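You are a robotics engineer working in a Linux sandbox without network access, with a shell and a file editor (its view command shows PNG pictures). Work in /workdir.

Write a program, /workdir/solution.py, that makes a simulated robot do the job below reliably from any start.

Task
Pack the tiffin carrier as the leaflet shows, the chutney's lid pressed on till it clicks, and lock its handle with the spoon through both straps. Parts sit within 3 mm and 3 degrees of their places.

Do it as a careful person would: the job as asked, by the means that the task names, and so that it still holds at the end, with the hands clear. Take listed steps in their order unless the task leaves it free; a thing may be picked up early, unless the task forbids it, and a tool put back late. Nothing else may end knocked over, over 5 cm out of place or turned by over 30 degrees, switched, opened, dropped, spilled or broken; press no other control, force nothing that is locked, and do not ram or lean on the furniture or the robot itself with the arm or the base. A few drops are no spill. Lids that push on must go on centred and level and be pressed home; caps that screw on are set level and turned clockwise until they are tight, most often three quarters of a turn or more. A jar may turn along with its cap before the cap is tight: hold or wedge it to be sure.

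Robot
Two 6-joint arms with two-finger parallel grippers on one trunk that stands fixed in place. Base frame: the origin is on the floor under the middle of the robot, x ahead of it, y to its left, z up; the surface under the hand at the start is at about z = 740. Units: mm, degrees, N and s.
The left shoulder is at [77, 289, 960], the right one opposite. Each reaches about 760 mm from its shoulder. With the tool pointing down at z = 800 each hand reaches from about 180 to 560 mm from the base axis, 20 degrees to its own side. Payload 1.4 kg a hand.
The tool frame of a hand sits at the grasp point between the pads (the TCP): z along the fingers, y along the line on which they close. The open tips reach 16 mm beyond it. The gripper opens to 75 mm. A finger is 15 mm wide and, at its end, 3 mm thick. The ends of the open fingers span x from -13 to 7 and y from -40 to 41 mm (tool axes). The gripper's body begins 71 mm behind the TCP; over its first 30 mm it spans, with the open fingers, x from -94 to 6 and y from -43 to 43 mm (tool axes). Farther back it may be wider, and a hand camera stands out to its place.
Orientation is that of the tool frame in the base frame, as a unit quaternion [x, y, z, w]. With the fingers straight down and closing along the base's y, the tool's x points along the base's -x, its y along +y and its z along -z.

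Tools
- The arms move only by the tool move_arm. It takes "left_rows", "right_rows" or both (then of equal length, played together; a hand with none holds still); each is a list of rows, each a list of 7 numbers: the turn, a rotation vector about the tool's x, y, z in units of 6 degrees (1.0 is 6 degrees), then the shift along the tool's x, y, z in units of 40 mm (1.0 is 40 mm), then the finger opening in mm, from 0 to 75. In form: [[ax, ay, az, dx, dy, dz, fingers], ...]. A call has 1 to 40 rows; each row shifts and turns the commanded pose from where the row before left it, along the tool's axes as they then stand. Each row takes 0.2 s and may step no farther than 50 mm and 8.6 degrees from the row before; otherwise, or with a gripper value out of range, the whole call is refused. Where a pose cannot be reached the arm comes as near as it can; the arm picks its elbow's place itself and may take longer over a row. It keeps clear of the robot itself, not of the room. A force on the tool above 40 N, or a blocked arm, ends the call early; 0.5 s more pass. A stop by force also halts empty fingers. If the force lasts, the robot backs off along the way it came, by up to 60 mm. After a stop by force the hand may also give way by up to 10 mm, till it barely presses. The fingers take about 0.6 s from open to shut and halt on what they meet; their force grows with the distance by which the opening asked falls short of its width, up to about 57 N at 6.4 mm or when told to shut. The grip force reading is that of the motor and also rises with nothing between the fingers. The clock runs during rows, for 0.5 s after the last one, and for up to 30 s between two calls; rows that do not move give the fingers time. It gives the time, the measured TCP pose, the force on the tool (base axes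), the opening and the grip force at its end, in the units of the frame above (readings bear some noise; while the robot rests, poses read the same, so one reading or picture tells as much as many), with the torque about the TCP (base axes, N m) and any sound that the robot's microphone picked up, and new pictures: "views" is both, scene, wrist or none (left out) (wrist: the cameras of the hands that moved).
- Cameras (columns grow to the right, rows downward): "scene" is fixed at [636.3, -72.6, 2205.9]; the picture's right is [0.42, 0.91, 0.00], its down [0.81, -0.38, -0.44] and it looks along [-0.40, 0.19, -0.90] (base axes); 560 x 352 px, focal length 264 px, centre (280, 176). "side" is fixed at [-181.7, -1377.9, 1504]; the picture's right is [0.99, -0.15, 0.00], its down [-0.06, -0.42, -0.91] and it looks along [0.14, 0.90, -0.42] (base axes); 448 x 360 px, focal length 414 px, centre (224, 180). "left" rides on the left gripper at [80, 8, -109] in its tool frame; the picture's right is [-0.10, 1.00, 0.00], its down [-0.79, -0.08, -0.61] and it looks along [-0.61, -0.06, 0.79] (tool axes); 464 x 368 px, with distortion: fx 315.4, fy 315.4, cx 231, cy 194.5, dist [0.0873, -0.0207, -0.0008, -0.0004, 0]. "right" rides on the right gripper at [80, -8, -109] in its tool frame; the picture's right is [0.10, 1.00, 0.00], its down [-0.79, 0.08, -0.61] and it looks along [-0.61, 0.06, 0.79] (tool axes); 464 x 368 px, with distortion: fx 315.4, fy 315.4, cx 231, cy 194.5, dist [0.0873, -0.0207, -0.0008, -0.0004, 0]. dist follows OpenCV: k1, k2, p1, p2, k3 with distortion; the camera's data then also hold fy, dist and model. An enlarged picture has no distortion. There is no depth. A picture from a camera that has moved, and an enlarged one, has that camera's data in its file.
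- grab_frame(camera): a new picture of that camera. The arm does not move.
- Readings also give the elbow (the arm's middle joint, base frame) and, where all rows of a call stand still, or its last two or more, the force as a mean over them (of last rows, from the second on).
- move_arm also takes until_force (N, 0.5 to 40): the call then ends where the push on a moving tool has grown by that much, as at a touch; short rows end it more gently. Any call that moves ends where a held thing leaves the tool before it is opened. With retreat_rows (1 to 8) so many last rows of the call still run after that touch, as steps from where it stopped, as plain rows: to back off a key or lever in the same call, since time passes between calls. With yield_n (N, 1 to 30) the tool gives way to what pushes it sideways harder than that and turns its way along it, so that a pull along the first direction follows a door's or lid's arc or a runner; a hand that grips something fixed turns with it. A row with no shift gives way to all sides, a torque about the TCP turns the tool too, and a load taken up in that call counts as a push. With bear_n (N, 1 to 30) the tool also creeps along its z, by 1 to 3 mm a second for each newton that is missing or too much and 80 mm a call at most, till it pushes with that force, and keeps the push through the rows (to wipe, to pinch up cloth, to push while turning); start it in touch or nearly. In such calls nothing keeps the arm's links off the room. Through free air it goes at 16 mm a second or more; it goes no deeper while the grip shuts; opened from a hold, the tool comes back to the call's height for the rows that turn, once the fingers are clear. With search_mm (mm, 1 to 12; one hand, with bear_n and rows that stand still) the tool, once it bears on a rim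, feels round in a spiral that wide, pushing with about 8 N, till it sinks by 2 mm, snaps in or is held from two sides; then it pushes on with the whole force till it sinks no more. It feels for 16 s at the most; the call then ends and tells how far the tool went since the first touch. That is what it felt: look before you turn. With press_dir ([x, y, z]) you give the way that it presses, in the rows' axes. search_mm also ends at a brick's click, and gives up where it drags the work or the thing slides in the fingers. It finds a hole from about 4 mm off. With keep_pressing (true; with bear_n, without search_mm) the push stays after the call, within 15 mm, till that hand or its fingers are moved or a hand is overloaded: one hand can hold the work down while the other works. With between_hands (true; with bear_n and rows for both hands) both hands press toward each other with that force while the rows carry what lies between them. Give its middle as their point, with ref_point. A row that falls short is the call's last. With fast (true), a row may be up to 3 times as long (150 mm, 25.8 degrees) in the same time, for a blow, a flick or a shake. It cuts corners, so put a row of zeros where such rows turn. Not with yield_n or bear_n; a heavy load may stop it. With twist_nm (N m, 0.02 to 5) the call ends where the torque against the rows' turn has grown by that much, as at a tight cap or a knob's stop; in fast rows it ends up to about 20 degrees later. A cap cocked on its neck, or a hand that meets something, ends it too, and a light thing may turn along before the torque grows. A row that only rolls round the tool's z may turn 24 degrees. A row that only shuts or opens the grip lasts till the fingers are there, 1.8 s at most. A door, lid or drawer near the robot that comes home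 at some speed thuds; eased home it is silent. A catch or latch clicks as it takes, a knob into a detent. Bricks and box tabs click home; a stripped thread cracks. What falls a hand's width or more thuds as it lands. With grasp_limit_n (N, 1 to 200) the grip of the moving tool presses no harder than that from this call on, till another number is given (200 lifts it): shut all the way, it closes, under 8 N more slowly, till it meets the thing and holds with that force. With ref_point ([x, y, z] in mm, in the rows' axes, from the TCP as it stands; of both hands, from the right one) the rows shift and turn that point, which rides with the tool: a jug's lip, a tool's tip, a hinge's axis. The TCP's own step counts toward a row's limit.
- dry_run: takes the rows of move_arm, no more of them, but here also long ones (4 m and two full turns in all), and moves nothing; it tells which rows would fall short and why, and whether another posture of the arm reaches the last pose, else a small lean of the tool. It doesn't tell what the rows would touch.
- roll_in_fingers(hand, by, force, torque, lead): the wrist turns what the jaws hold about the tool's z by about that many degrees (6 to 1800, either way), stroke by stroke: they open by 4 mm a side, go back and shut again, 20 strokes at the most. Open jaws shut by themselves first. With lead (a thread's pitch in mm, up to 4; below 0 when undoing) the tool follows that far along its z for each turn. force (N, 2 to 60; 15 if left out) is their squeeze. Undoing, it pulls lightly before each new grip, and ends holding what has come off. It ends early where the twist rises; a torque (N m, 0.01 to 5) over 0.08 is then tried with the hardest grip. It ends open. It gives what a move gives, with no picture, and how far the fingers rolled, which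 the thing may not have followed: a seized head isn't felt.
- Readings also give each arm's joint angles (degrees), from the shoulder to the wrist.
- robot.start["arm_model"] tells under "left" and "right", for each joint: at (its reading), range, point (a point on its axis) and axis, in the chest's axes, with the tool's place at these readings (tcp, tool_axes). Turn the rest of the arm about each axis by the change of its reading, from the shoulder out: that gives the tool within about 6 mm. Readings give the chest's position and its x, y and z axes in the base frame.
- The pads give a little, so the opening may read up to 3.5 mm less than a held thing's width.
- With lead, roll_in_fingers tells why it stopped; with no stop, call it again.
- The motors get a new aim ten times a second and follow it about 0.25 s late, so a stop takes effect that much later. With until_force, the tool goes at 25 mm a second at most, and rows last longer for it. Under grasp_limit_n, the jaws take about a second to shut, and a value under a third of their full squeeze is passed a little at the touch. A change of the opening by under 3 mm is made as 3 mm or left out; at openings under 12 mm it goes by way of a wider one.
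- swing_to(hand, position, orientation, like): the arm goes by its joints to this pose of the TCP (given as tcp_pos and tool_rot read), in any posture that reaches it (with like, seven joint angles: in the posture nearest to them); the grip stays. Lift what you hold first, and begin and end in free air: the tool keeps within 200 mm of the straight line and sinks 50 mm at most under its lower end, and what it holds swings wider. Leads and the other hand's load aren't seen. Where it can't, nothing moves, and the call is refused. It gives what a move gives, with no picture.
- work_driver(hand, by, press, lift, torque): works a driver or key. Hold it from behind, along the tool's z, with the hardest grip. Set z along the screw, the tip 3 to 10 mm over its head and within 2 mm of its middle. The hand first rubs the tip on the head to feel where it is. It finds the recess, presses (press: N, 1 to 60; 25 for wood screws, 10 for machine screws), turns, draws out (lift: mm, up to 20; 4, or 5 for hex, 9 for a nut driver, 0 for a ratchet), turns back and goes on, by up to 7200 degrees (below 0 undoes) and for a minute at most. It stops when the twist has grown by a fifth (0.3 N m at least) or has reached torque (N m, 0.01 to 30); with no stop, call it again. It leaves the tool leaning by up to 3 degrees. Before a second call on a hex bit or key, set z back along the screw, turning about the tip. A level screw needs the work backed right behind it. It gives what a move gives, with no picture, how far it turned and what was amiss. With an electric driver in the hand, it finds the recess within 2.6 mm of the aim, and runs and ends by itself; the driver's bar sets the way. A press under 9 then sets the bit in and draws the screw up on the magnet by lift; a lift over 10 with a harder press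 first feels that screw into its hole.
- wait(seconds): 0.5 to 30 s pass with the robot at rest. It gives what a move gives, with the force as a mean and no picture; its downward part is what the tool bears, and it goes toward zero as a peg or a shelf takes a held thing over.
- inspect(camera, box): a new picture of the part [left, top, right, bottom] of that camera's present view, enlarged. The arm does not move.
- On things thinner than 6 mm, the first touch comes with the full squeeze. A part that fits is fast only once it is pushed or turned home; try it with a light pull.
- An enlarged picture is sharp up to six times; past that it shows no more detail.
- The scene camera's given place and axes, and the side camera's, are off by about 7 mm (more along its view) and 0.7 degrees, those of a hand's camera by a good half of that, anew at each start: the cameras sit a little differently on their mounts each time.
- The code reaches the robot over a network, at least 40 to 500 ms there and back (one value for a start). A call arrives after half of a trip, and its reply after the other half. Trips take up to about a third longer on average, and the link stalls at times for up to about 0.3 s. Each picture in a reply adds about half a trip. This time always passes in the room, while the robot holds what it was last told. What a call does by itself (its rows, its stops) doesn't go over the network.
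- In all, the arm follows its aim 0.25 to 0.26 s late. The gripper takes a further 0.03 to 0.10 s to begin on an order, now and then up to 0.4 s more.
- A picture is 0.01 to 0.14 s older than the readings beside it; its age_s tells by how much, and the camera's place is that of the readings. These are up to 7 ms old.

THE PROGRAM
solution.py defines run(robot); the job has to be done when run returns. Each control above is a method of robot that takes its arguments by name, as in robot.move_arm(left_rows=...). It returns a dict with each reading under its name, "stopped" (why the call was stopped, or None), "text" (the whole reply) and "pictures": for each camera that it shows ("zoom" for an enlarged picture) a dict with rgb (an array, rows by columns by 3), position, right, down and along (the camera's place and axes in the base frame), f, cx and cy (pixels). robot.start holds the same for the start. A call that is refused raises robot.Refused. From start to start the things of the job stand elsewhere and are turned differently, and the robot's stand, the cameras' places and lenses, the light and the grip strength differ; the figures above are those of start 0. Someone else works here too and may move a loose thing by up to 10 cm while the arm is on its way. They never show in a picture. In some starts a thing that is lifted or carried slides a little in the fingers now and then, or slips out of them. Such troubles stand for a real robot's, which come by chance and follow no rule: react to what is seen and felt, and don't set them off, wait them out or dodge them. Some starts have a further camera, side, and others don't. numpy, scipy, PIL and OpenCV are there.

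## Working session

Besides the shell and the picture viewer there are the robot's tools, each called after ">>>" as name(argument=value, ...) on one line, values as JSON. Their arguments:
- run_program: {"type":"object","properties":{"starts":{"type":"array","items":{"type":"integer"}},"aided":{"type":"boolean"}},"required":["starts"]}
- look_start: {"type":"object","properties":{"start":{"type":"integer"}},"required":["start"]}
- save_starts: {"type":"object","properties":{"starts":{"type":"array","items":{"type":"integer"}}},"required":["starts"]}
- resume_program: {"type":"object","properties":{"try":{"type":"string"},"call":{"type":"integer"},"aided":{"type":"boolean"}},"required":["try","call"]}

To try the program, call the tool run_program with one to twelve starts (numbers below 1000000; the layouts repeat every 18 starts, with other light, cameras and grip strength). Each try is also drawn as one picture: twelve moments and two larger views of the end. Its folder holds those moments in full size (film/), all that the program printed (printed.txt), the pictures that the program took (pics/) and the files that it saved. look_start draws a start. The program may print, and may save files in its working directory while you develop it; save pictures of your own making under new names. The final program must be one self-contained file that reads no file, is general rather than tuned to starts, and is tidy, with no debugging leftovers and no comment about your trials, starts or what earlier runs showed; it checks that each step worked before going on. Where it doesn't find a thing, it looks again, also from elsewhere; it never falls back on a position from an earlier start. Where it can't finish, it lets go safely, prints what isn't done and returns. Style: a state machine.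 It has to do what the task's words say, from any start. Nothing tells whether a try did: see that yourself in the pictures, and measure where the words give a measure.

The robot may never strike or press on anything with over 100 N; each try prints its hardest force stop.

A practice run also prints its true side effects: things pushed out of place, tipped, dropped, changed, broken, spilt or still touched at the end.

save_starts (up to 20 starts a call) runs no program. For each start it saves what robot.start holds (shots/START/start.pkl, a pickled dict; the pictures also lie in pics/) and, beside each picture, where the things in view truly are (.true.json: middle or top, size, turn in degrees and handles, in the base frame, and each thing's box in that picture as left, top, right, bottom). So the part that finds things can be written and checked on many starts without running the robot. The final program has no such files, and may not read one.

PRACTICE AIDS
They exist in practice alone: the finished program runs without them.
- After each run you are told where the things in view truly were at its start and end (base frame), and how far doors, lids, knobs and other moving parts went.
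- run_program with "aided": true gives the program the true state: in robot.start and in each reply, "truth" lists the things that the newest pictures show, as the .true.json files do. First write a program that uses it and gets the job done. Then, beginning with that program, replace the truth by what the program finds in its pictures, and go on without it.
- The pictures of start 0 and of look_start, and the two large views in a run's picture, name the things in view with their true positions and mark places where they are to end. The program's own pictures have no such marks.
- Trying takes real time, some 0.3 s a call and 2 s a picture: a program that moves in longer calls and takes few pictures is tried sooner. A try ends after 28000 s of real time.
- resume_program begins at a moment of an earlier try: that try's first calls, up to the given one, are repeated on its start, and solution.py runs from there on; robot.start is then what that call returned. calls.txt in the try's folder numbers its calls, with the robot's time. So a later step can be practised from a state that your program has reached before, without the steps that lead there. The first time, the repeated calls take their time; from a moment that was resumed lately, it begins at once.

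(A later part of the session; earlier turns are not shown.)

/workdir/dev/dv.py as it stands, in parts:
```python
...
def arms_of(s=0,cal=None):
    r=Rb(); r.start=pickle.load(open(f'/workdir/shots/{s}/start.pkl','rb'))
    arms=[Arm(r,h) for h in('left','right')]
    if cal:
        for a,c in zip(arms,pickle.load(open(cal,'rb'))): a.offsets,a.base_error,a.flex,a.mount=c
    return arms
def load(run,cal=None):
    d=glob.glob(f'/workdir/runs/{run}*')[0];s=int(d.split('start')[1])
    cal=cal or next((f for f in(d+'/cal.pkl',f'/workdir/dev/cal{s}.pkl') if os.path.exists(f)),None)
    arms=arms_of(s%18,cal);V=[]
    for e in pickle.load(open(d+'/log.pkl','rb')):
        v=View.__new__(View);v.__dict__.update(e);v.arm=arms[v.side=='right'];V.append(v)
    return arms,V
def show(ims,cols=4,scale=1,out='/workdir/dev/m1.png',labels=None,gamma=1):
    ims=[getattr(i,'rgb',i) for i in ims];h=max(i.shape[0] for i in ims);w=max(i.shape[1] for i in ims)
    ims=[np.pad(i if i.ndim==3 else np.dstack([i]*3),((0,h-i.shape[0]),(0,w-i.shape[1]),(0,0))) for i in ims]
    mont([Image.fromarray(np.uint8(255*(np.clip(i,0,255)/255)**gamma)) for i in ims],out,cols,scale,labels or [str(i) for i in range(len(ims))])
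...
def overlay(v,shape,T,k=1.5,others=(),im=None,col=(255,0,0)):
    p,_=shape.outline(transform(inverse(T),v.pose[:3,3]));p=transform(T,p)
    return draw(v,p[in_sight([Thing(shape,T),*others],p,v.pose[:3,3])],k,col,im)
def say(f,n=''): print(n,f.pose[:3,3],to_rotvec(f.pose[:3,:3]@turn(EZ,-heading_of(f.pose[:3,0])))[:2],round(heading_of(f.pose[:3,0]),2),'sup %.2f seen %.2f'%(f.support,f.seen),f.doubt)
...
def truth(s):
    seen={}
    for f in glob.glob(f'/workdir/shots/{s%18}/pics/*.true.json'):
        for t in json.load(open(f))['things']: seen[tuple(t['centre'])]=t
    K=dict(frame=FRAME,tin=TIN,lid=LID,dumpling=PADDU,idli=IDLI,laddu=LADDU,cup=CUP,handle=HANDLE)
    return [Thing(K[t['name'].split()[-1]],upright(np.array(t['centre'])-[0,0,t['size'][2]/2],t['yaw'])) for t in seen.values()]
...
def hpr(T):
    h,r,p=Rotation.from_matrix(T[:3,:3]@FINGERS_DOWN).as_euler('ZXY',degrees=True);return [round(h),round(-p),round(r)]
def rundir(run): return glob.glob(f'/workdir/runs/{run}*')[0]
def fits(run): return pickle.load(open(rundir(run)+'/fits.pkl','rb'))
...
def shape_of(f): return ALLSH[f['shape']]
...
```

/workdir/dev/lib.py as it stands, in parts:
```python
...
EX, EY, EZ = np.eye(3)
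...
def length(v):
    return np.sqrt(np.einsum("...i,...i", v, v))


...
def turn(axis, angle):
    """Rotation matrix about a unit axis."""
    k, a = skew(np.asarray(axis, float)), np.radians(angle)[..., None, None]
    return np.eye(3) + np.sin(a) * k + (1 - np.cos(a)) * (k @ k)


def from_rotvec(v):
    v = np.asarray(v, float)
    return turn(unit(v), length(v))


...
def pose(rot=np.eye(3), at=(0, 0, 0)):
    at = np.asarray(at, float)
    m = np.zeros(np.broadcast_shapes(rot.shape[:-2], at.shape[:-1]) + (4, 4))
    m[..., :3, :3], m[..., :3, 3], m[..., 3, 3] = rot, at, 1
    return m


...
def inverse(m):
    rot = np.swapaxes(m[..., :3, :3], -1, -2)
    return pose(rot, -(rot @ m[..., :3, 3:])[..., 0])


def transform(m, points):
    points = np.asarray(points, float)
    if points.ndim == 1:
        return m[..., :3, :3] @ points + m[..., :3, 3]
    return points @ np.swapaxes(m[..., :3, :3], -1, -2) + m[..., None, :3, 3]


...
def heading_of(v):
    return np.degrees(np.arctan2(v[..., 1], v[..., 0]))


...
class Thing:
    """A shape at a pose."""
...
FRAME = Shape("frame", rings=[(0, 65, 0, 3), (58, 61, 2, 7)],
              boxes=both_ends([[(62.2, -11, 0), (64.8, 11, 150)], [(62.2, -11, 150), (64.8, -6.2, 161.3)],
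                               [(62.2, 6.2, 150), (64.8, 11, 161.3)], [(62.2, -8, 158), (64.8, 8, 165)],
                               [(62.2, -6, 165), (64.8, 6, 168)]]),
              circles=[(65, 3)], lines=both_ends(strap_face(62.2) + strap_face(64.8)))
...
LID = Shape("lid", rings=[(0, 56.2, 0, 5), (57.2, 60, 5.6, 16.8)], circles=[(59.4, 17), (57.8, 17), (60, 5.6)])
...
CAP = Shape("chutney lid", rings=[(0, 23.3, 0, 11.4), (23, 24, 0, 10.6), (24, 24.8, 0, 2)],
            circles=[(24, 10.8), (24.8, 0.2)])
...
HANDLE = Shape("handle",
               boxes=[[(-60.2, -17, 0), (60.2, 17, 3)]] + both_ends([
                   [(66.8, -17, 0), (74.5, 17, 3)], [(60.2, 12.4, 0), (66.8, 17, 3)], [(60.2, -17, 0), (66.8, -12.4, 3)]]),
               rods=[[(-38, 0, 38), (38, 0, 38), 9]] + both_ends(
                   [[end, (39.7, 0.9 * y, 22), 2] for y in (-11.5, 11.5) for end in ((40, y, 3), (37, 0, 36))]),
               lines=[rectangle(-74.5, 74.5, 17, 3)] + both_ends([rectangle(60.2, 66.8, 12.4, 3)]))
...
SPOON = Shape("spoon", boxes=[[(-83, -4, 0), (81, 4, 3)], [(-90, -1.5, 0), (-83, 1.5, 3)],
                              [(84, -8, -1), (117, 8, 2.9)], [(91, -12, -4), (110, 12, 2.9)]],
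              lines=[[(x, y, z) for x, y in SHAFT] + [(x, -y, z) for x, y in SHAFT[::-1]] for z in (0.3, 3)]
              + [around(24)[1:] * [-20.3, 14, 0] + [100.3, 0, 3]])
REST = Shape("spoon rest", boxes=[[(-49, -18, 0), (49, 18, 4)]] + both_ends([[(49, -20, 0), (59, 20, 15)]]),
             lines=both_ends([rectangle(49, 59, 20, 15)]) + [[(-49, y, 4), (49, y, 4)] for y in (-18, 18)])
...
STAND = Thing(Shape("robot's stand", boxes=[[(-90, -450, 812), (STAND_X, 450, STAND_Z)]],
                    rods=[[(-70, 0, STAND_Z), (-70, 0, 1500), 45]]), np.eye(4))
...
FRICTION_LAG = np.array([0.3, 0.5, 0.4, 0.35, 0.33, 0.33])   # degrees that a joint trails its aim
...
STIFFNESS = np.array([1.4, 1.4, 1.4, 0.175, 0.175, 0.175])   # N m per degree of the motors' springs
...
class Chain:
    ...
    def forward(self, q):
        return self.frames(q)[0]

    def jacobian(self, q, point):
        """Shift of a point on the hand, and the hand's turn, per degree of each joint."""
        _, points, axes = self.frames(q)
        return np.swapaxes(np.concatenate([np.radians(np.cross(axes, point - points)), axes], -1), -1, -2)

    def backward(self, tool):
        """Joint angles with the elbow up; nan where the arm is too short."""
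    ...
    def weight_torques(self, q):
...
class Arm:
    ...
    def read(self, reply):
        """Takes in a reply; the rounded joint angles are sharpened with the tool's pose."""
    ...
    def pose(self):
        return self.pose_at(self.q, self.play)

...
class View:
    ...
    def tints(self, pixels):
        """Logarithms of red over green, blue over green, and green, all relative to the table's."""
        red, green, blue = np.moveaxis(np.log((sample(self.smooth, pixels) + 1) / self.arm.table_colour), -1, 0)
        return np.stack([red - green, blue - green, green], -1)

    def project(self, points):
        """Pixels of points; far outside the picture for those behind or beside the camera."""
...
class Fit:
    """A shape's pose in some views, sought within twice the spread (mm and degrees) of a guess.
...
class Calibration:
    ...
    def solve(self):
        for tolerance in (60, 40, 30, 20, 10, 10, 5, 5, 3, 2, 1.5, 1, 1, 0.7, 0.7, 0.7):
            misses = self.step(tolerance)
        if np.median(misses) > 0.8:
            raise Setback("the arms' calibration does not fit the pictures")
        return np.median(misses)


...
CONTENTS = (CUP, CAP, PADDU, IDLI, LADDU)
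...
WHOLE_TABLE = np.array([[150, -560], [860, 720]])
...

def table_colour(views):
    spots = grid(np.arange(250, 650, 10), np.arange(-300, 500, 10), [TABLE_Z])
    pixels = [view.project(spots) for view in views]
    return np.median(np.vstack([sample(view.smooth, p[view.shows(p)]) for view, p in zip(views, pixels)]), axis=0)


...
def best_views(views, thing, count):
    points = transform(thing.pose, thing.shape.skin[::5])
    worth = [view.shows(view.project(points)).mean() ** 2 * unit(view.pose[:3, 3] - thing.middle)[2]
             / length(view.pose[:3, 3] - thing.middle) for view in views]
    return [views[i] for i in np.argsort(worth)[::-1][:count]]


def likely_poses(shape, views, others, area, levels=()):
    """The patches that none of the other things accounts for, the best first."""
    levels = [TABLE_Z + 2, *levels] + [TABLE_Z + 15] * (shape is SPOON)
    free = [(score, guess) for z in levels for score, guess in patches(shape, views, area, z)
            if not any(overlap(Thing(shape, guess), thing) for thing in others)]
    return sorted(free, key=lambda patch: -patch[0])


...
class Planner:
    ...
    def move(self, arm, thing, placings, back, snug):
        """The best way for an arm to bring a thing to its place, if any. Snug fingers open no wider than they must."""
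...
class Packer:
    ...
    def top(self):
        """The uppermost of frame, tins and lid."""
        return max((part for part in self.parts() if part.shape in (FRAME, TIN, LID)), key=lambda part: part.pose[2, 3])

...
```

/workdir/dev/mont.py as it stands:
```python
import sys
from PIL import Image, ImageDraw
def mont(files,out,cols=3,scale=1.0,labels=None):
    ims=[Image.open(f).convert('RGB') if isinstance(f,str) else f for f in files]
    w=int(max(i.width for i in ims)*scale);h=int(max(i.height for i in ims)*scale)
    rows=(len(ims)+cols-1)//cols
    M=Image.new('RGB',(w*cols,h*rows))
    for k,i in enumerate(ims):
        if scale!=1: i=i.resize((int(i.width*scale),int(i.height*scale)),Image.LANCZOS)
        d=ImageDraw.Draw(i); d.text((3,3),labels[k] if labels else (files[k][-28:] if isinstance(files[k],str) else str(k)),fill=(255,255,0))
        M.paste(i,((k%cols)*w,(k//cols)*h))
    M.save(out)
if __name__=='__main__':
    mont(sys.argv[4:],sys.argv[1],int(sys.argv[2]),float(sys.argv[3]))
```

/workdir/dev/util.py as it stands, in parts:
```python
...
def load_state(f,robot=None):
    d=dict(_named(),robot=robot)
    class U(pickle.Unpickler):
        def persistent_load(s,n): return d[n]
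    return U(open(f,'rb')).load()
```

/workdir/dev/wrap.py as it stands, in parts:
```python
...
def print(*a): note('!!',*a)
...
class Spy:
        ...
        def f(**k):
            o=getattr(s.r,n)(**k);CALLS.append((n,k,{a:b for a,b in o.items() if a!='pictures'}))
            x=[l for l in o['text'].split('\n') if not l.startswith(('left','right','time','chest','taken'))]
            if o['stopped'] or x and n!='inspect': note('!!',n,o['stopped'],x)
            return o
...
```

```bash
cd /workdir/dev && cat > jq.py <<'E'
"""jq.py RUN STATECALL FROM TO: replays commanded pose from rows and prints joint aim-minus-q and moves"""
from dv import *
d=rundir(sys.argv[1]);c,a0,a1=map(int,sys.argv[2:5]);calls=pickle.load(open(d+'/calls.pkl','rb'))
c0=int(os.path.basename(sorted(glob.glob(d+'/state*'))[0])[5:9])
p,_=load_state(sorted(glob.glob(d+'/state%04d*'%c))[0]);a=p.move.arm;T=a.chain.forward(a.aim)
for i in range(c,a1):
    n,k,o=calls[i-c0];rows=k.get(a.side+'_rows')
    if not rows: continue
    for r in rows: T=T@pose(from_rotvec(6*np.array(r[:3])),40*np.array(r[3:6]))
    q0=a.q;a.read(o)
    if i>=a0: print(i+1,len(rows),'aim-q',a.chain.backward(T)-a.q,'moved',a.q-q0,a.force)
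print(a.lag,a.q)
E
export OMP_NUM_THREADS=1 OPENBLAS_NUM_THREADS=1; python3 jq.py 039_start1 305 311 318; python3 jq.py 039_start1 326 340 351; ls ../runs/039_start2/state01[0-9]* ../runs/039_start2/state02[0-9]* | sed 's/.*state//' | tr '\n' ' '
```

```text
312 4 aim-q [-0.12  0.69  0.57 -0.26 -0.02 -0.32] moved [ 0.12  1.18  0.08 -1.22  0.02 -0.29] [ 0.5 -0.4  1.1]
313 6 aim-q [-0.07  0.78  0.37 -0.04  0.01  0.4 ] moved [ 0.07  1.67  1.36 -3.1  -0.01  0.27] [0.6 1.4 1.8]
314 6 aim-q [-0.12  0.37  0.78 -0.24 -0.02  0.01] moved [ 0.12  2.27  0.6  -2.61  0.02  0.02] [-1.2  1.7  1.8]
315 3 aim-q [ 0.02 -1.06  0.14  0.02  0.02 -0.44] moved [-0.02 -0.06 -0.09  0.81 -0.02 -0.18] [-1.2  1.  -2.3]
316 3 aim-q [ 0.01 -0.23  0.42 -0.31 -0.01  0.03] moved [-0.01  0.05 -1.28  0.29  0.01 -0.03] [-0.7  0.3 -0.5]
317 5 aim-q [ 0.01 -0.23  0.42 -0.31 -0.01  0.03] moved [0. 0. 0. 0. 0. 0.] [-0.7  0.3 -0.4]
318 6 aim-q [-0.02 -1.18  0.23  0.11  0.02  0.  ] moved [ 0.02 -2.36 -0.83  3.3  -0.02  0.01] [ 0.1  0.8 -1.3]
[0.25 0.73 0.53 0.36 0.41 0.41] [31.51 36.68 96.18 23.89 78.59  0.39]
341 6 aim-q [-0.02  0.85  0.47 -0.5   0.04 -0.04] moved [-0.01  1.85  0.99 -2.7  -0.01 -0.01] [ 0.  -1.4  0.8]
343 3 aim-q [-0.04  0.02  0.01 -0.38  0.01 -0.04] moved [-0.   -0.01  0.   -0.33  0.03 -0.01] [-1.7 -0.1  0.2]
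344 3 aim-q [ 0.01  0.01  0.01 -0.12  0.05 -0.37] moved [-0.05 -0.01  0.   -0.01 -0.02 -0.19] [-1.6  1.3 -0.6]
345 3 aim-q [-0.12  0.05 -0.06 -0.04 -0.05  0.25] moved [ 0.08 -0.04  0.08 -0.08  0.08  0.2 ] [ 0.6 -1.2 -0.1]
346 3 aim-q [ 0.03 -0.02  0.07 -0.14  0.13 -0.19] moved [-0.06  0.02 -0.05  0.02 -0.1  -0.3 ] [ 0.2  0.4 -0.3]
347 3 aim-q [-0.01  0.    0.02 -0.14  0.06  0.51] moved [-0.02  0.    0.    0.01 -0.02  0.11] [-0.3  0.1  1.2]
348 3 aim-q [-0.04  0.01  0.02 -0.12  0.03  0.56] moved [0. 0. 0. 0. 0. 0.] [-0.1  0.1 -0.8]
349 3 aim-q [-0.03 -0.    0.04 -0.11  0.03  0.63] moved [-0.    0.01 -0.02 -0.01  0.    0.  ] [-0.8 -1.  -0.3]
350 3 aim-q [-0.04  0.01  0.02 -0.12  0.03  0.69] moved [0. 0. 0. 0. 0. 0.] [ 0.5  0.1 -1. ]
351 5 aim-q [-0.06  0.04 -0.01 -0.04  0.02  0.51] moved [ 0.02 -0.03  0.02 -0.08  0.01  0.18] [-0.2 -0.8  0.1]
[0.25 0.78 0.52 0.28 0.38 0.41] [31.32 40.51 99.25 16.83 78.49 -0.23]
0105_choose.pkl 0105_fetch.pkl 0105_orient.pkl 0121_sight.pkl 0124_bring.pkl 0127_lower.pkl 0133_recover.pkl 0138_sight.pkl 0140_bring.pkl 0143_lower.pkl 0181_release.pkl 0193_check.pkl 0193_choose.pkl 0197_choose.pkl 0199_fetch.pkl 0214_sight.pkl 0216_bring.pkl 0219_lower.pkl 0237_release.pkl 0244_check.pkl 0244_choose.pkl 0248_choose.pkl 0249_fetch.pkl 0267_sight.pkl 0269_bring.pkl 0271_lower.pkl 0284_release.pkl 0291_check.pkl 0291_choose.pkl 0295_choose.pkl 0297_fetch.pkl 
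```

```bash
cd /workdir/dev && cat > fr.py <<'E'
from dv import *
def table(run,side):
    d=rundir(run);calls=pickle.load(open(d+'/calls.pkl','rb'));p,_=load_state(d+'/state0000_survey.pkl');a=p.arms[side];T=a.chain.forward(a.q);R=[];seg=0
    for i,(n,k,o) in enumerate(calls):
        rows=k.get(a.side+'_rows')
        if n=='move_arm' and o['stopped']: seg+=1
        if not rows: continue
        aim0=a.chain.backward(T);hist=[aim0]
        for r in rows: T=T@pose(from_rotvec(6*np.array(r[:3])),40*np.array(r[3:6]));hist.append(a.chain.backward(T))
        q0=a.q;a.read(o)
        if o['stopped']: T=a.chain.forward(a.q);continue
        R.append(dict(i=i+1,seg=seg,n=len(rows),aim0=aim0,aim=hist[-1],last=hist[-3]-hist[-4] if len(hist)>3 else 0*q0,q0=q0,q=a.q,tau=a.chain.weight_torques(a.q),w=a.width,fing='grasp_limit_n' in k,F=a.force))
    return {k:np.array([r[k] for r in R]) for k in R[0]}
if __name__=='__main__':
    D={(r,s):table(r,s) for r in('039_start1','039_start2','039_start6') for s in(0,1)};pickle.dump(D,open('fr.pkl','wb'))
    for j in range(6):
      for key,t in D.items():
        e=(t['aim']-t['q'])[:,j];mv=(t['q']-t['q0'])[:,j];s=np.sign(t['last'][:,j]);ok=(np.abs(mv)>.15)&(np.sign(mv)==s)&(np.abs(e)<2.5)
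        tau=t['tau'][:,j];idx=np.arange(len(e));kn=np.arange(0,len(e)+40,40)
        B=np.maximum(0,1-np.abs(idx[:,None]-kn)/40);S=(t['seg'][:,None]==np.unique(t['seg'])[1:])
        fast=np.abs(t['last'][:,j])>2;tiny=t['n']==3
        X=np.c_[s,s*np.abs(tau),tau,s*fast,s*tiny,t['w']<5,B,S];c=np.linalg.lstsq(X[ok],e[ok],rcond=None)[0];r=(e-X@c)[ok]
        X0=np.c_[s,B,S];c0=np.linalg.lstsq(X0[ok],e[ok],rcond=None)[0]
        print(j,key[0][-1],key[1],ok.sum(),np.round(c[:6],3),'sd %.3f'%r.std(),'plain %.2f sd %.3f'%(c0[0],(e-X0@c0)[ok].std()),'tau %.1f+-%.1f'%(tau.mean(),tau.std()))
E
export OMP_NUM_THREADS=1 OPENBLAS_NUM_THREADS=1; sed -i 's/^def table/np.set_printoptions(precision=3)\ndef table/' fr.py; python3 fr.py
```

```text
0 1 0 222 [ 0.253 -0.     0.    -0.02   0.001  0.073] sd 0.183 plain 0.25 sd 0.184 tau 0.0+-0.0
0 1 1 166 [ 0.254 -0.     0.     0.112 -0.094  0.   ] sd 0.177 plain 0.27 sd 0.187 tau 0.0+-0.0
0 2 0 202 [ 0.304  0.    -0.    -0.034 -0.101 -0.106] sd 0.131 plain 0.28 sd 0.136 tau 0.0+-0.0
0 2 1 214 [ 0.201 -0.    -0.    -0.097  0.035 -0.605] sd 0.180 plain 0.18 sd 0.197 tau 0.0+-0.0
0 6 0 275 [ 0.299  0.    -0.     0.093 -0.057  0.091] sd 0.224 plain 0.32 sd 0.230 tau 0.0+-0.0
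0 6 1 175 [ 0.175  0.    -0.    -0.075 -0.009  0.   ] sd 0.148 plain 0.16 sd 0.151 tau 0.0+-0.0
1 1 0 363 [ 0.187  0.054 -0.047  0.052  0.06  -0.259] sd 0.287 plain 0.64 sd 0.354 tau 9.3+-2.4
1 1 1 199 [ 0.352  0.047 -0.029  0.097 -0.112 -0.   ] sd 0.229 plain 0.74 sd 0.283 tau 9.3+-3.1
1 2 0 276 [ 0.195  0.058 -0.011  0.058  0.07  -0.336] sd 0.277 plain 0.72 sd 0.335 tau 9.7+-2.6
1 2 1 365 [ 0.159  0.062  0.05   0.089 -0.003  0.303] sd 0.289 plain 0.78 sd 0.336 tau 9.6+-2.6
1 6 0 417 [ 0.426  0.034  0.022  0.08   0.002 -0.332] sd 0.436 plain 0.77 sd 0.448 tau 9.6+-2.4
1 6 1 253 [ 0.147  0.06   0.037  0.044  0.193 -0.   ] sd 0.311 plain 0.73 sd 0.371 tau 10.0+-3.2
2 1 0 410 [-0.093  0.111 -0.255 -0.034 -0.137 -0.034] sd 0.474 plain 0.43 sd 0.493 tau 5.0+-0.5
2 1 1 230 [ 0.201  0.037  0.231  0.106 -0.051  0.   ] sd 0.361 plain 0.40 sd 0.387 tau 5.2+-0.6
2 2 0 343 [ 0.368  0.026 -0.017  0.034 -0.168 -0.246] sd 0.402 plain 0.47 sd 0.414 tau 5.3+-0.4
2 2 1 407 [-0.217  0.132  0.139  0.159 -0.12  -0.252] sd 0.468 plain 0.45 sd 0.488 tau 5.0+-0.6
2 6 0 502 [-0.344  0.15   0.452 -0.107 -0.133 -0.162] sd 0.475 plain 0.39 sd 0.524 tau 5.1+-0.5
2 6 1 346 [ 0.034  0.081 -0.252  0.193 -0.24  -0.   ] sd 0.410 plain 0.42 sd 0.452 tau 5.2+-0.7
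3 1 0 426 [ 0.345  0.077  0.232 -0.027 -0.172 -0.346] sd 0.380 plain 0.32 sd 0.406 tau 0.3+-0.4
3 1 1 265 [ 0.251  0.15   0.002  0.086 -0.128 -0.   ] sd 0.295 plain 0.32 sd 0.311 tau 0.6+-0.4
3 2 0 360 [ 0.309  0.151 -0.151  0.067 -0.187 -0.248] sd 0.340 plain 0.37 sd 0.365 tau 0.6+-0.3
3 2 1 456 [ 0.324  0.234 -0.268  0.107 -0.093 -0.141] sd 0.375 plain 0.43 sd 0.403 tau 0.4+-0.4
3 6 0 567 [ 0.238  0.156 -0.204  0.025 -0.118 -0.27 ] sd 0.345 plain 0.30 sd 0.367 tau 0.5+-0.4
3 6 1 375 [ 0.263  0.178  0.052  0.128 -0.137  0.   ] sd 0.346 plain 0.35 sd 0.362 tau 0.7+-0.4
4 1 0 243 [0.329 0.392 0.13  0.061 0.034 0.046] sd 0.212 plain 0.39 sd 0.219 tau 0.0+-0.1
4 1 1 169 [ 0.347  0.405 -0.442  0.012 -0.026 -0.   ] sd 0.196 plain 0.44 sd 0.231 tau 0.1+-0.2
4 2 0 212 [ 0.305  0.488 -0.252  0.018 -0.012  0.073] sd 0.164 plain 0.40 sd 0.202 tau 0.0+-0.2
4 2 1 250 [ 0.325  0.273 -0.655  0.076  0.034  0.573] sd 0.229 plain 0.43 sd 0.277 tau 0.0+-0.1
4 6 0 313 [ 0.307  0.691 -0.618 -0.034 -0.032  0.317] sd 0.322 plain 0.41 sd 0.369 tau 0.0+-0.1
4 6 1 207 [ 0.343  0.49  -0.131  0.105 -0.06   0.   ] sd 0.166 plain 0.41 sd 0.195 tau 0.1+-0.1
5 1 0 288 [ 0.379 -3.291  1.985  0.096 -0.033  0.045] sd 0.219 plain 0.37 sd 0.226 tau 0.0+-0.0
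5 1 1 183 [0.224 1.2   0.664 0.137 0.032 0.   ] sd 0.202 plain 0.28 sd 0.210 tau 0.0+-0.0
5 2 0 231 [ 0.264 -1.238  0.183  0.15   0.03  -0.093] sd 0.226 plain 0.32 sd 0.237 tau 0.0+-0.0
5 2 1 270 [ 0.25  -1.178  0.99   0.202  0.027 -0.811] sd 0.263 plain 0.31 sd 0.291 tau -0.0+-0.0
5 6 0 350 [0.207 2.034 3.304 0.179 0.007 0.007] sd 0.237 plain 0.27 sd 0.252 tau 0.0+-0.0
5 6 1 203 [ 0.265  2.098 -0.439  0.05  -0.061 -0.   ] sd 0.193 plain 0.29 sd 0.200 tau -0.0+-0.0
```

```bash
cd /workdir/dev && cat > fr2.py <<'E'
from dv import *
np.set_printoptions(precision=2)
D=pickle.load(open('fr.pkl','rb'));arms=arms_of(0);K=int(sys.argv[1])
for key,t in D.items():
    ch=arms[key[1]].chain;N=len(t['q']);e=t['aim']-t['q'];mv=t['q']-t['q0'];s=np.sign(t['last']);ok=(np.abs(mv)>.15)&(np.sign(mv)==s)&(np.abs(e)<4)
    Ji=np.linalg.inv(ch.jacobian(t['q'],np.array([400,0,800.])));idx=np.arange(N);kn=np.arange(0,N+K,K)
    B=np.c_[np.maximum(0,1-np.abs(idx[:,None]-kn)/K),t['seg'][:,None]==np.unique(t['seg'])[1:]]
    G=np.einsum('nij,nk->nikj',Ji,B).reshape(N,6,-1);I=np.eye(6)
    tiny=(t['n']==3)[:,None]
    X=np.concatenate([s[:,:,None]*I,(s*np.abs(t['tau']))[:,:,None]*I,t['tau'][:,:,None]*I,(s*tiny)[:,:,None]*I,(t['w']<5)[:,None,None]*I,G],2)
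    A=X[ok];c=np.linalg.solve(A.T@A+1e-3*np.eye(A.shape[1]),A.T@e[ok]);r=e-X@c
    print(key,'sd',np.array([r[ok[:,j],j].std() for j in range(6)]),'lag',c[:6],'|t|',c[7:11],'t',c[13:17],'tiny',c[18:24])
    if key[0][-1]=='1' and key[1]==0: print((B@c[30:].reshape(-1,6))[::60],t['seg'][::60])
E
export OMP_NUM_THREADS=1 OPENBLAS_NUM_THREADS=1; python3 fr2.py 40; python3 fr2.py 2000 | grep sd | cut -c1-60
```

```text
('039_start1', 0) sd [0.13 0.26 0.28 0.29 0.18 0.15] lag [ 0.25  0.23 -0.1   0.36  0.3   0.4 ] |t| [0.05 0.12 0.06 0.63] t [-0.01 -0.01 -0.06 -0.2 ] tiny [-0.    0.02 -0.14 -0.2   0.04 -0.06]
[[ 1.15  0.83  0.    0.09 -0.01  0.18]
 [-0.37  0.45 -0.4  -0.01  0.06 -0.06]
 [ 0.38  0.83 -1.84 -0.03  0.01  0.25]
 [-0.46  0.49 -0.44 -0.    0.06  0.18]
 [-2.64  5.85 -1.34  0.51  0.39  0.27]
 [-2.67  5.23 -1.42  0.59  0.32  0.26]
 [-2.61  2.91 -0.33  0.34  0.44  0.42]
 [-3.22  5.05 -0.51  0.52  0.31  0.28]
 [-3.13  4.9  -1.8   0.5   0.54  0.22]
 [-2.65  5.   -2.23  0.64  0.63  0.4 ]
 [-2.74  2.58 -1.19  0.36  0.59  0.38]
 [-2.17  4.8  -1.84  0.59  0.42  0.29]] [0 0 0 0 1 1 1 1 1 1 1 1]
('039_start1', 1) sd [0.14 0.18 0.3  0.28 0.17 0.2 ] lag [0.25 0.26 0.14 0.25 0.36 0.25] |t| [0.05 0.06 0.15 0.37] t [-0.01 -0.02 -0.03 -0.26] tiny [-0.08 -0.09 -0.07 -0.14 -0.03  0.02]
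('039_start2', 0) sd [0.11 0.21 0.33 0.31 0.16 0.19] lag [0.27 0.29 0.02 0.3  0.29 0.33] |t| [0.05 0.1  0.21 0.46] t [-0.01 -0.02 -0.03 -0.37] tiny [-0.05  0.05 -0.21 -0.2   0.02 -0.04]
('039_start2', 1) sd [0.11 0.22 0.35 0.28 0.19 0.18] lag [ 0.24  0.27 -0.01  0.32  0.36  0.34] |t| [0.05 0.09 0.22 0.3 ] t [-0.01 -0.02 -0.05 -0.38] tiny [-0.05  0.   -0.07 -0.1  -0.02 -0.09]
('039_start6', 0) sd [0.13 0.24 0.34 0.28 0.16 0.18] lag [ 0.29  0.31 -0.25  0.28  0.32  0.28] |t| [0.05 0.13 0.12 0.5 ] t [-0.01 -0.01 -0.1  -0.32] tiny [-0.06 -0.02 -0.11 -0.15  0.01 -0.07]
('039_start6', 1) sd [0.12 0.22 0.35 0.28 0.15 0.17] lag [0.19 0.3  0.13 0.3  0.36 0.29] |t| [0.05 0.07 0.15 0.57] t [-0.01 -0.03 -0.03 -0.25] tiny [-0.09  0.05 -0.26 -0.15 -0.08 -0.08]
('039_start1', 0) sd [0.15 0.31 0.36 0.33 0.2  0.18] lag [ 0
('039_start1', 1) sd [0.16 0.19 0.34 0.31 0.18 0.21] lag [0.
('039_start2', 0) sd [0.13 0.25 0.38 0.35 0.18 0.21] lag [0.
('039_start2', 1) sd [0.14 0.29 0.48 0.37 0.22 0.21] lag [ 0
('039_start6', 0) sd [0.17 0.28 0.42 0.33 0.18 0.21] lag [ 0
('039_start6', 1) sd [0.15 0.25 0.44 0.34 0.2  0.2 ] lag [0.
```

```bash
cd /workdir/dev && cat >> fr2.py <<'E'
    t.update(r=r,ok=ok,s=s,mv=mv,Ji=Ji,e=e,off=G@c[30:])
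pickle.dump(D,open('fr2.pkl','wb'))
E
cat > fr3.py <<'E'
from dv import *
np.set_printoptions(precision=2)
D=pickle.load(open('fr2.pkl','rb'));t={k:np.concatenate([d[k] for d in D.values()]) for k in list(D.values())[0]};r,ok,s,mv=t['r'],t['ok'],t['s'],t['mv']
a=ok[:,1:4].all(1);print(a.sum());print(np.corrcoef(r[a][:,1:4].T))
b=ok.all(1);ch=arms_of(0)[0].chain
c=np.array([ch.jacobian(q,ch.forward(q)[:3,3])@x for q,x in zip(t['q'][b],r[b])]);print('cart sd',b.sum(),c.std(0),r[b].std(0))
for j in range(6):
    o=ok[1:,j]&ok[:-1,j];same=s[1:,j]==s[:-1,j]
    print(j,'auto same %.2f opp %.2f'%(np.corrcoef(r[1:,j][o&same],r[:-1,j][o&same])[0,1],np.corrcoef(r[1:,j][o&~same],r[:-1,j][o&~same])[0,1]),'vs s',np.linalg.lstsq(s[ok[:,j]],r[ok[:,j],j],rcond=None)[0],
      'by size',[('%.2f/%.2f'%((r*s)[k,j].mean(),r[k,j].std())) for lo,hi in((0,.3),(.3,.6),(.6,1),(1,2),(2,4),(4,99)) for k in[ok[:,j]&(np.abs(t['last'][:,j])>lo)&(np.abs(t['last'][:,j])<=hi)]])
print(np.percentile(r[ok[:,2],2],[1,5,16,50,84,95,99]))
for lo,hi in((30,55),(55,70),(70,90),(90,110),(110,170)):
    k=ok[:,2]&(t['q'][:,2]>lo)&(t['q'][:,2]<hi);print(lo,k.sum(),r[k,2].std())
E
export OMP_NUM_THREADS=1 OPENBLAS_NUM_THREADS=1; python3 fr2.py 80 >/dev/null; python3 fr3.py
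```

```text
1633
[[ 1.   -0.56  0.46]
 [-0.56  1.   -0.72]
 [ 0.46 -0.72  1.  ]]
cart sd 742 [0.89 0.73 1.39 0.19 0.26 0.15] [0.13 0.23 0.33 0.29 0.18 0.21]
0 auto same 0.18 opp 0.02 vs s [-0.    0.   -0.    0.01  0.01  0.  ] by size ['-0.02/0.12', '0.01/0.13', '0.02/0.12', '0.02/0.13', '0.00/0.14', '-0.00/0.16']
1 auto same 0.26 opp 0.16 vs s [-0.    0.   -0.    0.01  0.    0.01] by size ['-0.06/0.29', '0.02/0.21', '-0.01/0.23', '0.01/0.22', '0.04/0.21', '0.09/0.22']
2 auto same 0.20 opp 0.11 vs s [ 0.   -0.04 -0.03 -0.06 -0.   -0.  ] by size ['-0.07/0.33', '-0.01/0.30', '-0.00/0.34', '0.04/0.36', '0.06/0.40', '0.07/0.42']
3 auto same 0.35 opp 0.06 vs s [-0.    0.02 -0.01 -0.    0.    0.01] by size ['-0.09/0.35', '-0.06/0.29', '-0.00/0.28', '0.08/0.30', '0.07/0.30', '0.01/0.29']
4 auto same 0.09 opp 0.13 vs s [ 0.02  0.01 -0.01 -0.01 -0.   -0.01] by size ['-0.02/0.19', '-0.02/0.18', '-0.01/0.15', '0.02/0.16', '0.02/0.17', '0.06/0.19']
5 auto same 0.22 opp 0.01 vs s [-0.   -0.01 -0.    0.01 -0.01  0.  ] by size ['-0.06/0.18', '-0.01/0.16', '0.00/0.14', '0.03/0.22', '0.07/0.21', '0.06/0.20']
[-0.8  -0.54 -0.33 -0.01  0.33  0.55  0.92]
30 301 0.5132446981461742
55 541 0.3933562635925228
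70 709 0.30123725560145215
90 414 0.25544140464011306
110 299 0.22921234628718368
```

```bash
cd /workdir/dev && cat > fr4.py <<'E'
from dv import *
np.set_printoptions(precision=2)
D=pickle.load(open('fr2.pkl','rb'));arms=arms_of(0)
def old(t,ch):
    off=np.zeros(6);lag=FRICTION_LAG.copy();P=np.tile(np.diag([.3,.08])**2,(6,1,1));out=[];seg=0;w=75
    for i in range(len(t['q'])):
        s=t['s'][i]*(np.abs(t['e'][i]-off)>.1)*~t['fing'][i]*(np.sign(t['aim'][i]-off-t['q0'][i])==t['s'][i])*(np.abs(t['aim'][i]-off-t['q0'][i])>.3);s=t['s'][i]*t['ok'][i]
        if t['seg'][i]!=seg: seg=t['seg'][i];P[:,0,0]+=.25
        if t['fing'][i]: P[:,0,0]+=.15**2
        P[:,0,0]+=.03**2+min(.3,.01*np.abs(t['mv'][i]).max())**2;P[:,1,1]+=1e-4
        r=t['e'][i]-off-s*lag;out.append(r)
        for j in np.flatnonzero(s):
            h=np.array([1,s[j]]);g=P[j]@h/(h@P[j]@h+.13**2);P[j]-=np.outer(g,h@P[j]);off[j]+=g[0]*r[j]
            if abs(r[j])<.5: lag[j]=np.clip(lag[j]+g[1]*r[j],.15,.8)
    return np.array(out)
L0=np.array([.24,.27,.2,.27,.33,.3]);L1=np.array([0,.05,.05,.2,.4,0])
def new(t,ch,qg=.05,ql=.002,load=1.):
    x=np.zeros(13);G0=np.r_[[2]*3,[.3]*3];P=np.diag(np.r_[G0,0,[.06]*6]**2);out=[];seg=0;held=False
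    for i in range(len(t['q'])):
        q=t['q'][i];s=t['s'][i]*t['ok'][i];T=ch.forward(q);J=ch.jacobian(q,T[:3,3]);Jt=np.linalg.inv(J)
        if t['seg'][i]!=seg: seg=t['seg'][i];P[:6,:6]+=np.diag(G0**2)
        h=t['w'][i]<20 and (held or t['w'][i]<5 or t['w'][i]>15) and not(held and 11<t['w'][i]<15)
        if h!=held: held=h;x[6]=0;P[6]=P[:,6]=0;P[6,6]=h*load**2
        P+=np.diag(np.r_[[qg]*3,[qg/5]*3,0,[ql]*6]**2)
        H=np.c_[t['Ji'][i],np.degrees(J[2])/1000/STIFFNESS,np.diag(s)]
        r=t['e'][i]-H@x-s*(L0+L1*np.abs(t['tau'][i]));out.append(r);k=s!=0
        if k.any():
            N=Jt*np.r_[[.7]*3,[.12]*3];R=(N@N.T+.1**2*np.eye(6))[k][:,k];H=H[k];K=P@H.T@np.linalg.inv(H@P@H.T+R);x+=K@r[k];P-=K@H@P
    return np.array(out)
for name,f in(('old',old),('new',new),('q.1',lambda *a:new(*a,qg=.1)),('q.02',lambda *a:new(*a,qg=.02)),('noload',lambda *a:new(*a,load=0))):
    r=np.vstack([f(t,arms[k[1]].chain) for k,t in D.items()]);ok=np.vstack([t['ok'] for t in D.values()]);w=np.concatenate([t['w'] for t in D.values()])<5
    print(name,np.array([np.sqrt(np.mean(r[ok[:,j],j]**2)) for j in range(6)]),'tin',np.array([np.sqrt(np.mean(r[ok[:,j]&w,j]**2)) for j in range(6)]))
E
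export OMP_NUM_THREADS=1 OPENBLAS_NUM_THREADS=1; python3 fr4.py
```

```text
old [0.23 0.42 0.56 0.43 0.34 0.3 ] tin [0.19 0.45 0.51 0.35 0.26 0.19]
new [0.15 0.26 0.38 0.33 0.21 0.2 ] tin [0.13 0.38 0.43 0.4  0.2  0.16]
q.1 [0.15 0.26 0.38 0.33 0.2  0.2 ] tin [0.13 0.4  0.43 0.38 0.19 0.16]
q.02 [0.16 0.26 0.4  0.34 0.21 0.2 ] tin [0.13 0.37 0.43 0.43 0.21 0.17]
noload [0.16 0.27 0.39 0.34 0.22 0.2 ] tin [0.13 0.47 0.43 0.45 0.22 0.17]
```

```bash
cd /workdir/dev && export OMP_NUM_THREADS=1 OPENBLAS_NUM_THREADS=1 && cat > t31.py <<'E'
from dv import *
ims=[]
for run,ks in(('039_start1',[(76,36),(135,34.7),(58,36)]),('039_start2',[(218,41.4),(211,41.4)])):
    arms,V=load(run);F=fits(run)
    for k,w in ks:
        f=F[k];sh=shape_of(f)
        for n in f['views']:
            v=V[n];c=v.project(transform(f['guess'],sh.middle));r=1.7*sh.radius*v.focal/length(v.pose[:3,3]-f['guess'][:3,3]);K=150/r
            im=overlay(v,sh,f['guess'],K);im=cv2.getRectSubPix(im,(300,300),tuple(map(float,(c+.5)*K)));ims.append(im)
show(ims,4,gamma=.8)
E
python3 t31.py
```

```text
(no output)
```

View /workdir/dev/m1.png

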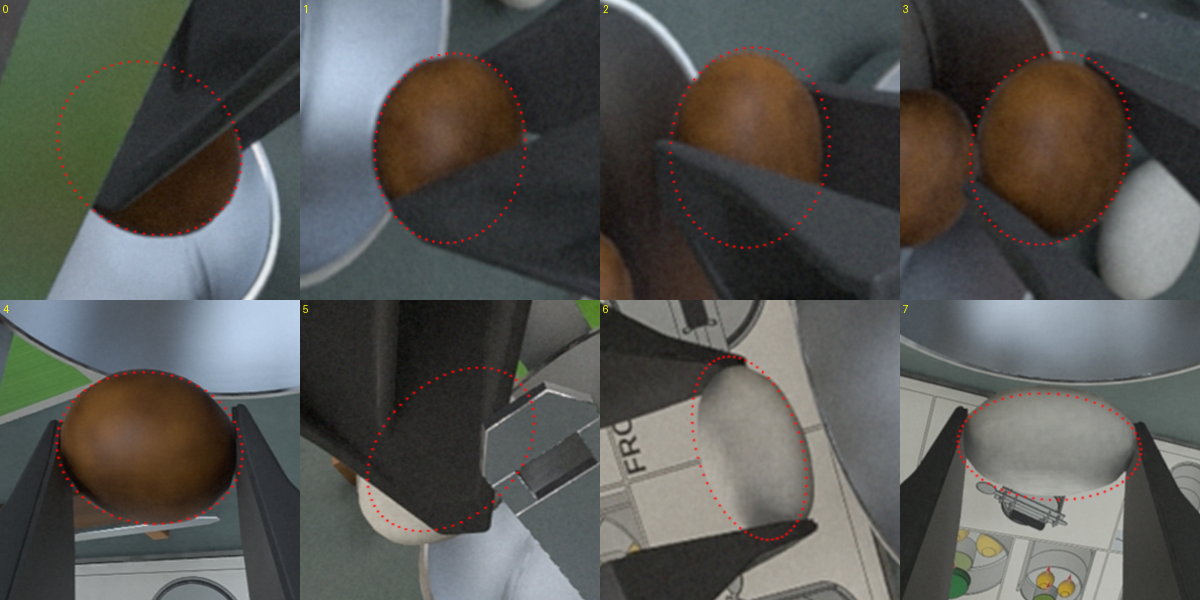

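```bash
cd /workdir/dev && export OMP_NUM_THREADS=1 OPENBLAS_NUM_THREADS=1 && cat > t32.py <<'E'
from dv import *
np.set_printoptions(precision=1,sign='+',floatmode='fixed')
rows=[]
for d in sorted(glob.glob('/workdir/runs/039*')):
    fs=sorted(glob.glob(d+'/state*'),key=lambda f:(int(os.path.basename(f)[5:9]),os.path.getmtime(f)));calls=pickle.load(open(d+'/calls.pkl','rb'))
    for i,f in enumerate(fs):
        if not f.endswith('release.pkl'): continue
        p,_=load_state(f);a=p.move.arm
        if not p.direct or a.held.shape not in CONTENTS or a.held.shape is CAP: continue
        n=int(os.path.basename(f)[5:9]);b,_=load_state(fs[i-1]);a.read(calls[n][2])
        nx=[g for g in fs[i+1:] if g.endswith('check.pkl')]
        m=int(os.path.basename(nx[0])[5:9]);q,_=load_state([g for g in fs if int(os.path.basename(g)[5:9])>m][0])
        rel=(q.move.thing.pose-q.top().pose)[:3,3];h=hpr(a.pose);R=turn(EZ,h[0]);mid=a.held.shape.middle*EZ
        def pred(g,tin): return (rel-(transform(a.pose,transform(g,mid)*[1,0,1])-tin[:3,3]))@R
        g0=inverse(p.move.grasp);g1=b.move.arm.grasp;g2=a.grasp
        e=[pred(g,t)[:2] for g in(g0,g1,g2) for t in(b.top().pose,p.top().pose)]
        if np.abs(e).max()<6: rows.append((h[1],e))
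for nm,sel in(('low',lambda x:x<18),('high',lambda x:x>=18)):
    e=np.array([e for x,e in rows if sel(x)]);print(nm,len(e))
    for k,n in enumerate(['plan/sight','plan/hover','own/sight','own/hover','watch/sight','watch/hover']): print('  ',n,e[:,k].mean(0),e[:,k].std(0))
E
python3 t32.py
```

```text
low 22
   plan/sight [+0.6 +0.2] [+1.7 +1.0]
   plan/hover [+0.9 +0.2] [+1.2 +0.6]
   own/sight [+0.7 +0.3] [+1.4 +0.9]
   own/hover [+0.9 +0.2] [+0.9 +0.6]
   watch/sight [+0.6 +0.3] [+1.5 +0.9]
   watch/hover [+0.8 +0.2] [+1.0 +0.6]
high 24
   plan/sight [+0.1 -0.1] [+1.6 +0.8]
   plan/hover [+0.4 -0.0] [+1.6 +1.1]
   own/sight [+0.2 -0.1] [+1.3 +0.7]
   own/hover [+0.5 -0.0] [+1.3 +1.1]
   watch/sight [-0.4 -0.1] [+1.3 +0.7]
   watch/hover [-0.1 -0.0] [+1.0 +1.1]
```

```bash
cd /workdir && cat runs/0[23]*/trace.txt | grep -E "fingers . \((31|37|25|0|2[0-9]|3[0-9])(\.[0-9])?, [2-5](\.[0-9])?\)" | awk '{k=$4 $5; a[k]=a[k] " " $6 "/" $7} END{for(k in a) print k, a[k]}' | sort | cut -c1-600; grep -h "left the tool" runs/0[23]*/trace.txt | grep Setback | wc -l; for f in runs/0[23]*/trace.txt; do awk -v f=$f '/fingers/{g=$0} / -- /{s=$3} /Setback.*left the tool/{print f,$1,s,"|",g}' $f; done | sed 's/runs.//;s/.trace.txt//'
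```

```text
(0,4)  35.5/14.7 32.6/6.1 33.3/3.2 32.9/4.5
(25,2)  30.4/5.8 31.7/5.2 31.3/4.9 31.1/6.2 31.6/5.6 31.3/6.1 30.8/4.6 31.2/3.7 30.7/5.4 31.0/5.2
(31,2)  36.6/2.1 36.3/1.8 36.0/2.1 36.3/1.7 36.3/1.7 34.7/3.6 36.0/1.4 36.5/1.6 35.3/1.8 36.5/1.8 36.5/1.8 32.3/5.1 36.5/2.0 31.2/6.1 35.3/1.0 32.2/5.6 36.4/1.8 36.1/1.1 32.9/3.7 34.4/3.4 36.3/1.0 32.9/3.8 34.7/3.2 36.0/1.3 35.6/1.4 34.4/3.3 34.4/3.2
(31,3)  35.6/2.3 32.9/4.6 32.9/3.7 35.3/2.3 32.9/4.6 33.3/5.0 32.9/4.1 32.2/5.4 32.9/5.8
(31.0,2)  36.0/2.0 31.0/1.5 31.0/0.0
(31.0,3)  33.3/5.0 33.3/5.5 33.3/5.0
(34.4,3)  32.9/5.5
(37,2)  42.5/2.0 43.6/3.3 41.8/4.6 44.3/1.6 43.7/5.0 44.0/2.4 44.5/2.0 41.8/5.1 43.7/4.8 43.3/3.0 44.5/1.7 42.2/6.5 43.4/2.0 41.9/4.8 43.7/3.7 43.1/2.3 42.8/1.2 44.3/1.6
(37,3)  41.8/4.3 43.0/2.5 43.4/3.0
(37.0,2)  37.3/0.0 36.5/0.1
4
030_start0 601 bring | 595 fingers l (37, 2) 42.5 2.0
039_start1 397 lower | 373 fingers r (31, 2) 36.3 1.7
039_start2 870 choose | 869 fingers l (37, 2) 44.5 1.7
039_start6 555 lower | 528 fingers r (31, 2) 35.6 1.4
```

```bash
cd /workdir/dev && export OMP_NUM_THREADS=1 OPENBLAS_NUM_THREADS=1 && cp lib.py lib039.py && grep -E "handle|--" ../runs/039_start5/trace.txt | head -14 | cut -c1-140; cat > t33.py <<'E'
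from dv import *
arms,V=load('039_start5');p,_=load_state(sorted(glob.glob(rundir('039_start5')+'/state*orient*'))[0])
V=[v for v in V if v.call<=103][:52]
for v in V: v.arm=p.arms[v.side=='right'];v.screening=[STAND]
print(len(V),[(t.shape.name,t.pose[:2,3].round()) for t in p.room.things if t.shape in(FRAME,REST,SPOON,LID)])
ims=[]
for score,g in likely_poses(HANDLE,V,p.room.things,WHOLE_TABLE)[:8]:
    ch=best_views(V,Thing(HANDLE,g),6);f=Fit(HANDLE,g,ch,[3,3,2.5,0,0,2],p.room.things);say(f,'%.2f %s %d'%(score,g[:2,3],heading_of(g[:3,0])))
t=[t for t in truth(5) if t.shape is HANDLE][0];print(t.pose[:3,3],heading_of(t.pose[:3,0]))
ch=best_views(V,t,6);say(Fit(HANDLE,t.pose,ch,[3,3,2.5,0,0,2],p.room.things))
print([v.tints(v.project(transform(t.pose,[[0,0,44]])))[0] for v in ch])
show([overlay(v,HANDLE,t.pose,.8) for v in ch],3)
E
python3 t33.py
```

```text
0 -- survey 0
103 -- orient 39
103 -- choose 39
103 -- search 39
162 F0 handle [77, 76, 78] [579.8 137.4 738.4] d [2.2 2.8 -4.7 0 0 1.4] sup 0.98 seen 2.37 [0.1 0.2 0.2 0 0 0.2]
162 F1 handle [77, 76, 78] [579.8 137.4 738.4] d [-0.8 -0.1 -3.6 0 0 1.4] sup 0.98 seen 2.37 [0.1 0.2 0.2 0 0 0.2]
162 F2 handle [77, 78, 76] [674.9 -6.7 744.6] d [7.3 -3.3 2.6 0 0 1.8] sup 0.39 seen 1.62 [0.5 0.5 0.6 0 0 0.6]
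162 F3 handle [77, 78, 76] [674.8 -6.3 745.1] d [7.2 -2.9 2 0 0 1.6] sup 0.40 seen 1.62 [0.5 0.5 0.6 0 0 0.6]
162 -- choose 47
185 -- sight 49
187 -- bring 49
190 -- lower 49
219 -- release 52
230 -- choose 52
50 [('frame', array([443., -72.])), ('lid', array([456., 160.])), ('spoon rest', array([ 577., -187.])), ('spoon', array([ 578., -177.]))]
0.63 [156. 394.] 93 [161.   394.93 741.58] [ 0. -0.] 91.78 sup 0.78 seen 1.79 [0.4  0.33 1.07 0.   0.   0.45]
0.60 [ 162. -389.] 87 [ 168.02 -393.14  740.53] [-0. -0.] 83.55 sup 0.60 seen 1.87 [0.3  0.39 1.2  0.   0.   0.37]
0.54 [156. 235.] 87 [154.48 237.92 739.31] [ 0. -0.] 89.03 sup 0.63 seen 1.82 [0.39 0.4  1.31 0.   0.   0.49]
0.50 [600. 709.] 0 [594.4  709.68 742.82] [0. 0.] -0.66 sup 0.65 seen 3.50 [0.97 1.33 1.26 0.   0.   1.12]
0.48 [ 159. -119.] 87 [ 163.82 -115.15  740.94] [ 0. -0.] 89.06 sup 0.55 seen 2.82 [0.43 0.53 1.2  0.   0.   0.53]
0.47 [579. 136.] 72 [579.17 136.9  740.63] [-0. -0.] 73.28 sup 0.99 seen 4.88 [0.4  0.26 0.61 0.   0.   0.37]
0.43 [156.   4.] 87 [154.76  -0.3  744.04] [-0. -0.] 88.57 sup 0.58 seen 3.14 [0.36 0.6  1.25 0.   0.   0.53]
0.40 [159. 151.] 90 [162.22 151.81 742.32] [-0. -0.] 91.55 sup 0.58 seen 3.43 [0.45 0.58 1.31 0.   0.   0.63]
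[577.  136.  739.5] -107.00000000000001
 [579.17 136.91 740.71] [ 0. -0.] -106.67 sup 0.99 seen 5.04 [0.42 0.27 0.65 0.   0.   0.4 ]
[array([ 0.13,  0.05, -0.54], dtype=float32), array([ 0.11,  0.09, -0.37], dtype=float32), array([ 0.12,  0.11, -0.32], dtype=float32), array([ 0.12,  0.08, -0.35], dtype=float32), array([ 0.12,  0.06, -0.44], dtype=float32), array([ 0.11,  0.06, -0.3 ], dtype=float32)]
```

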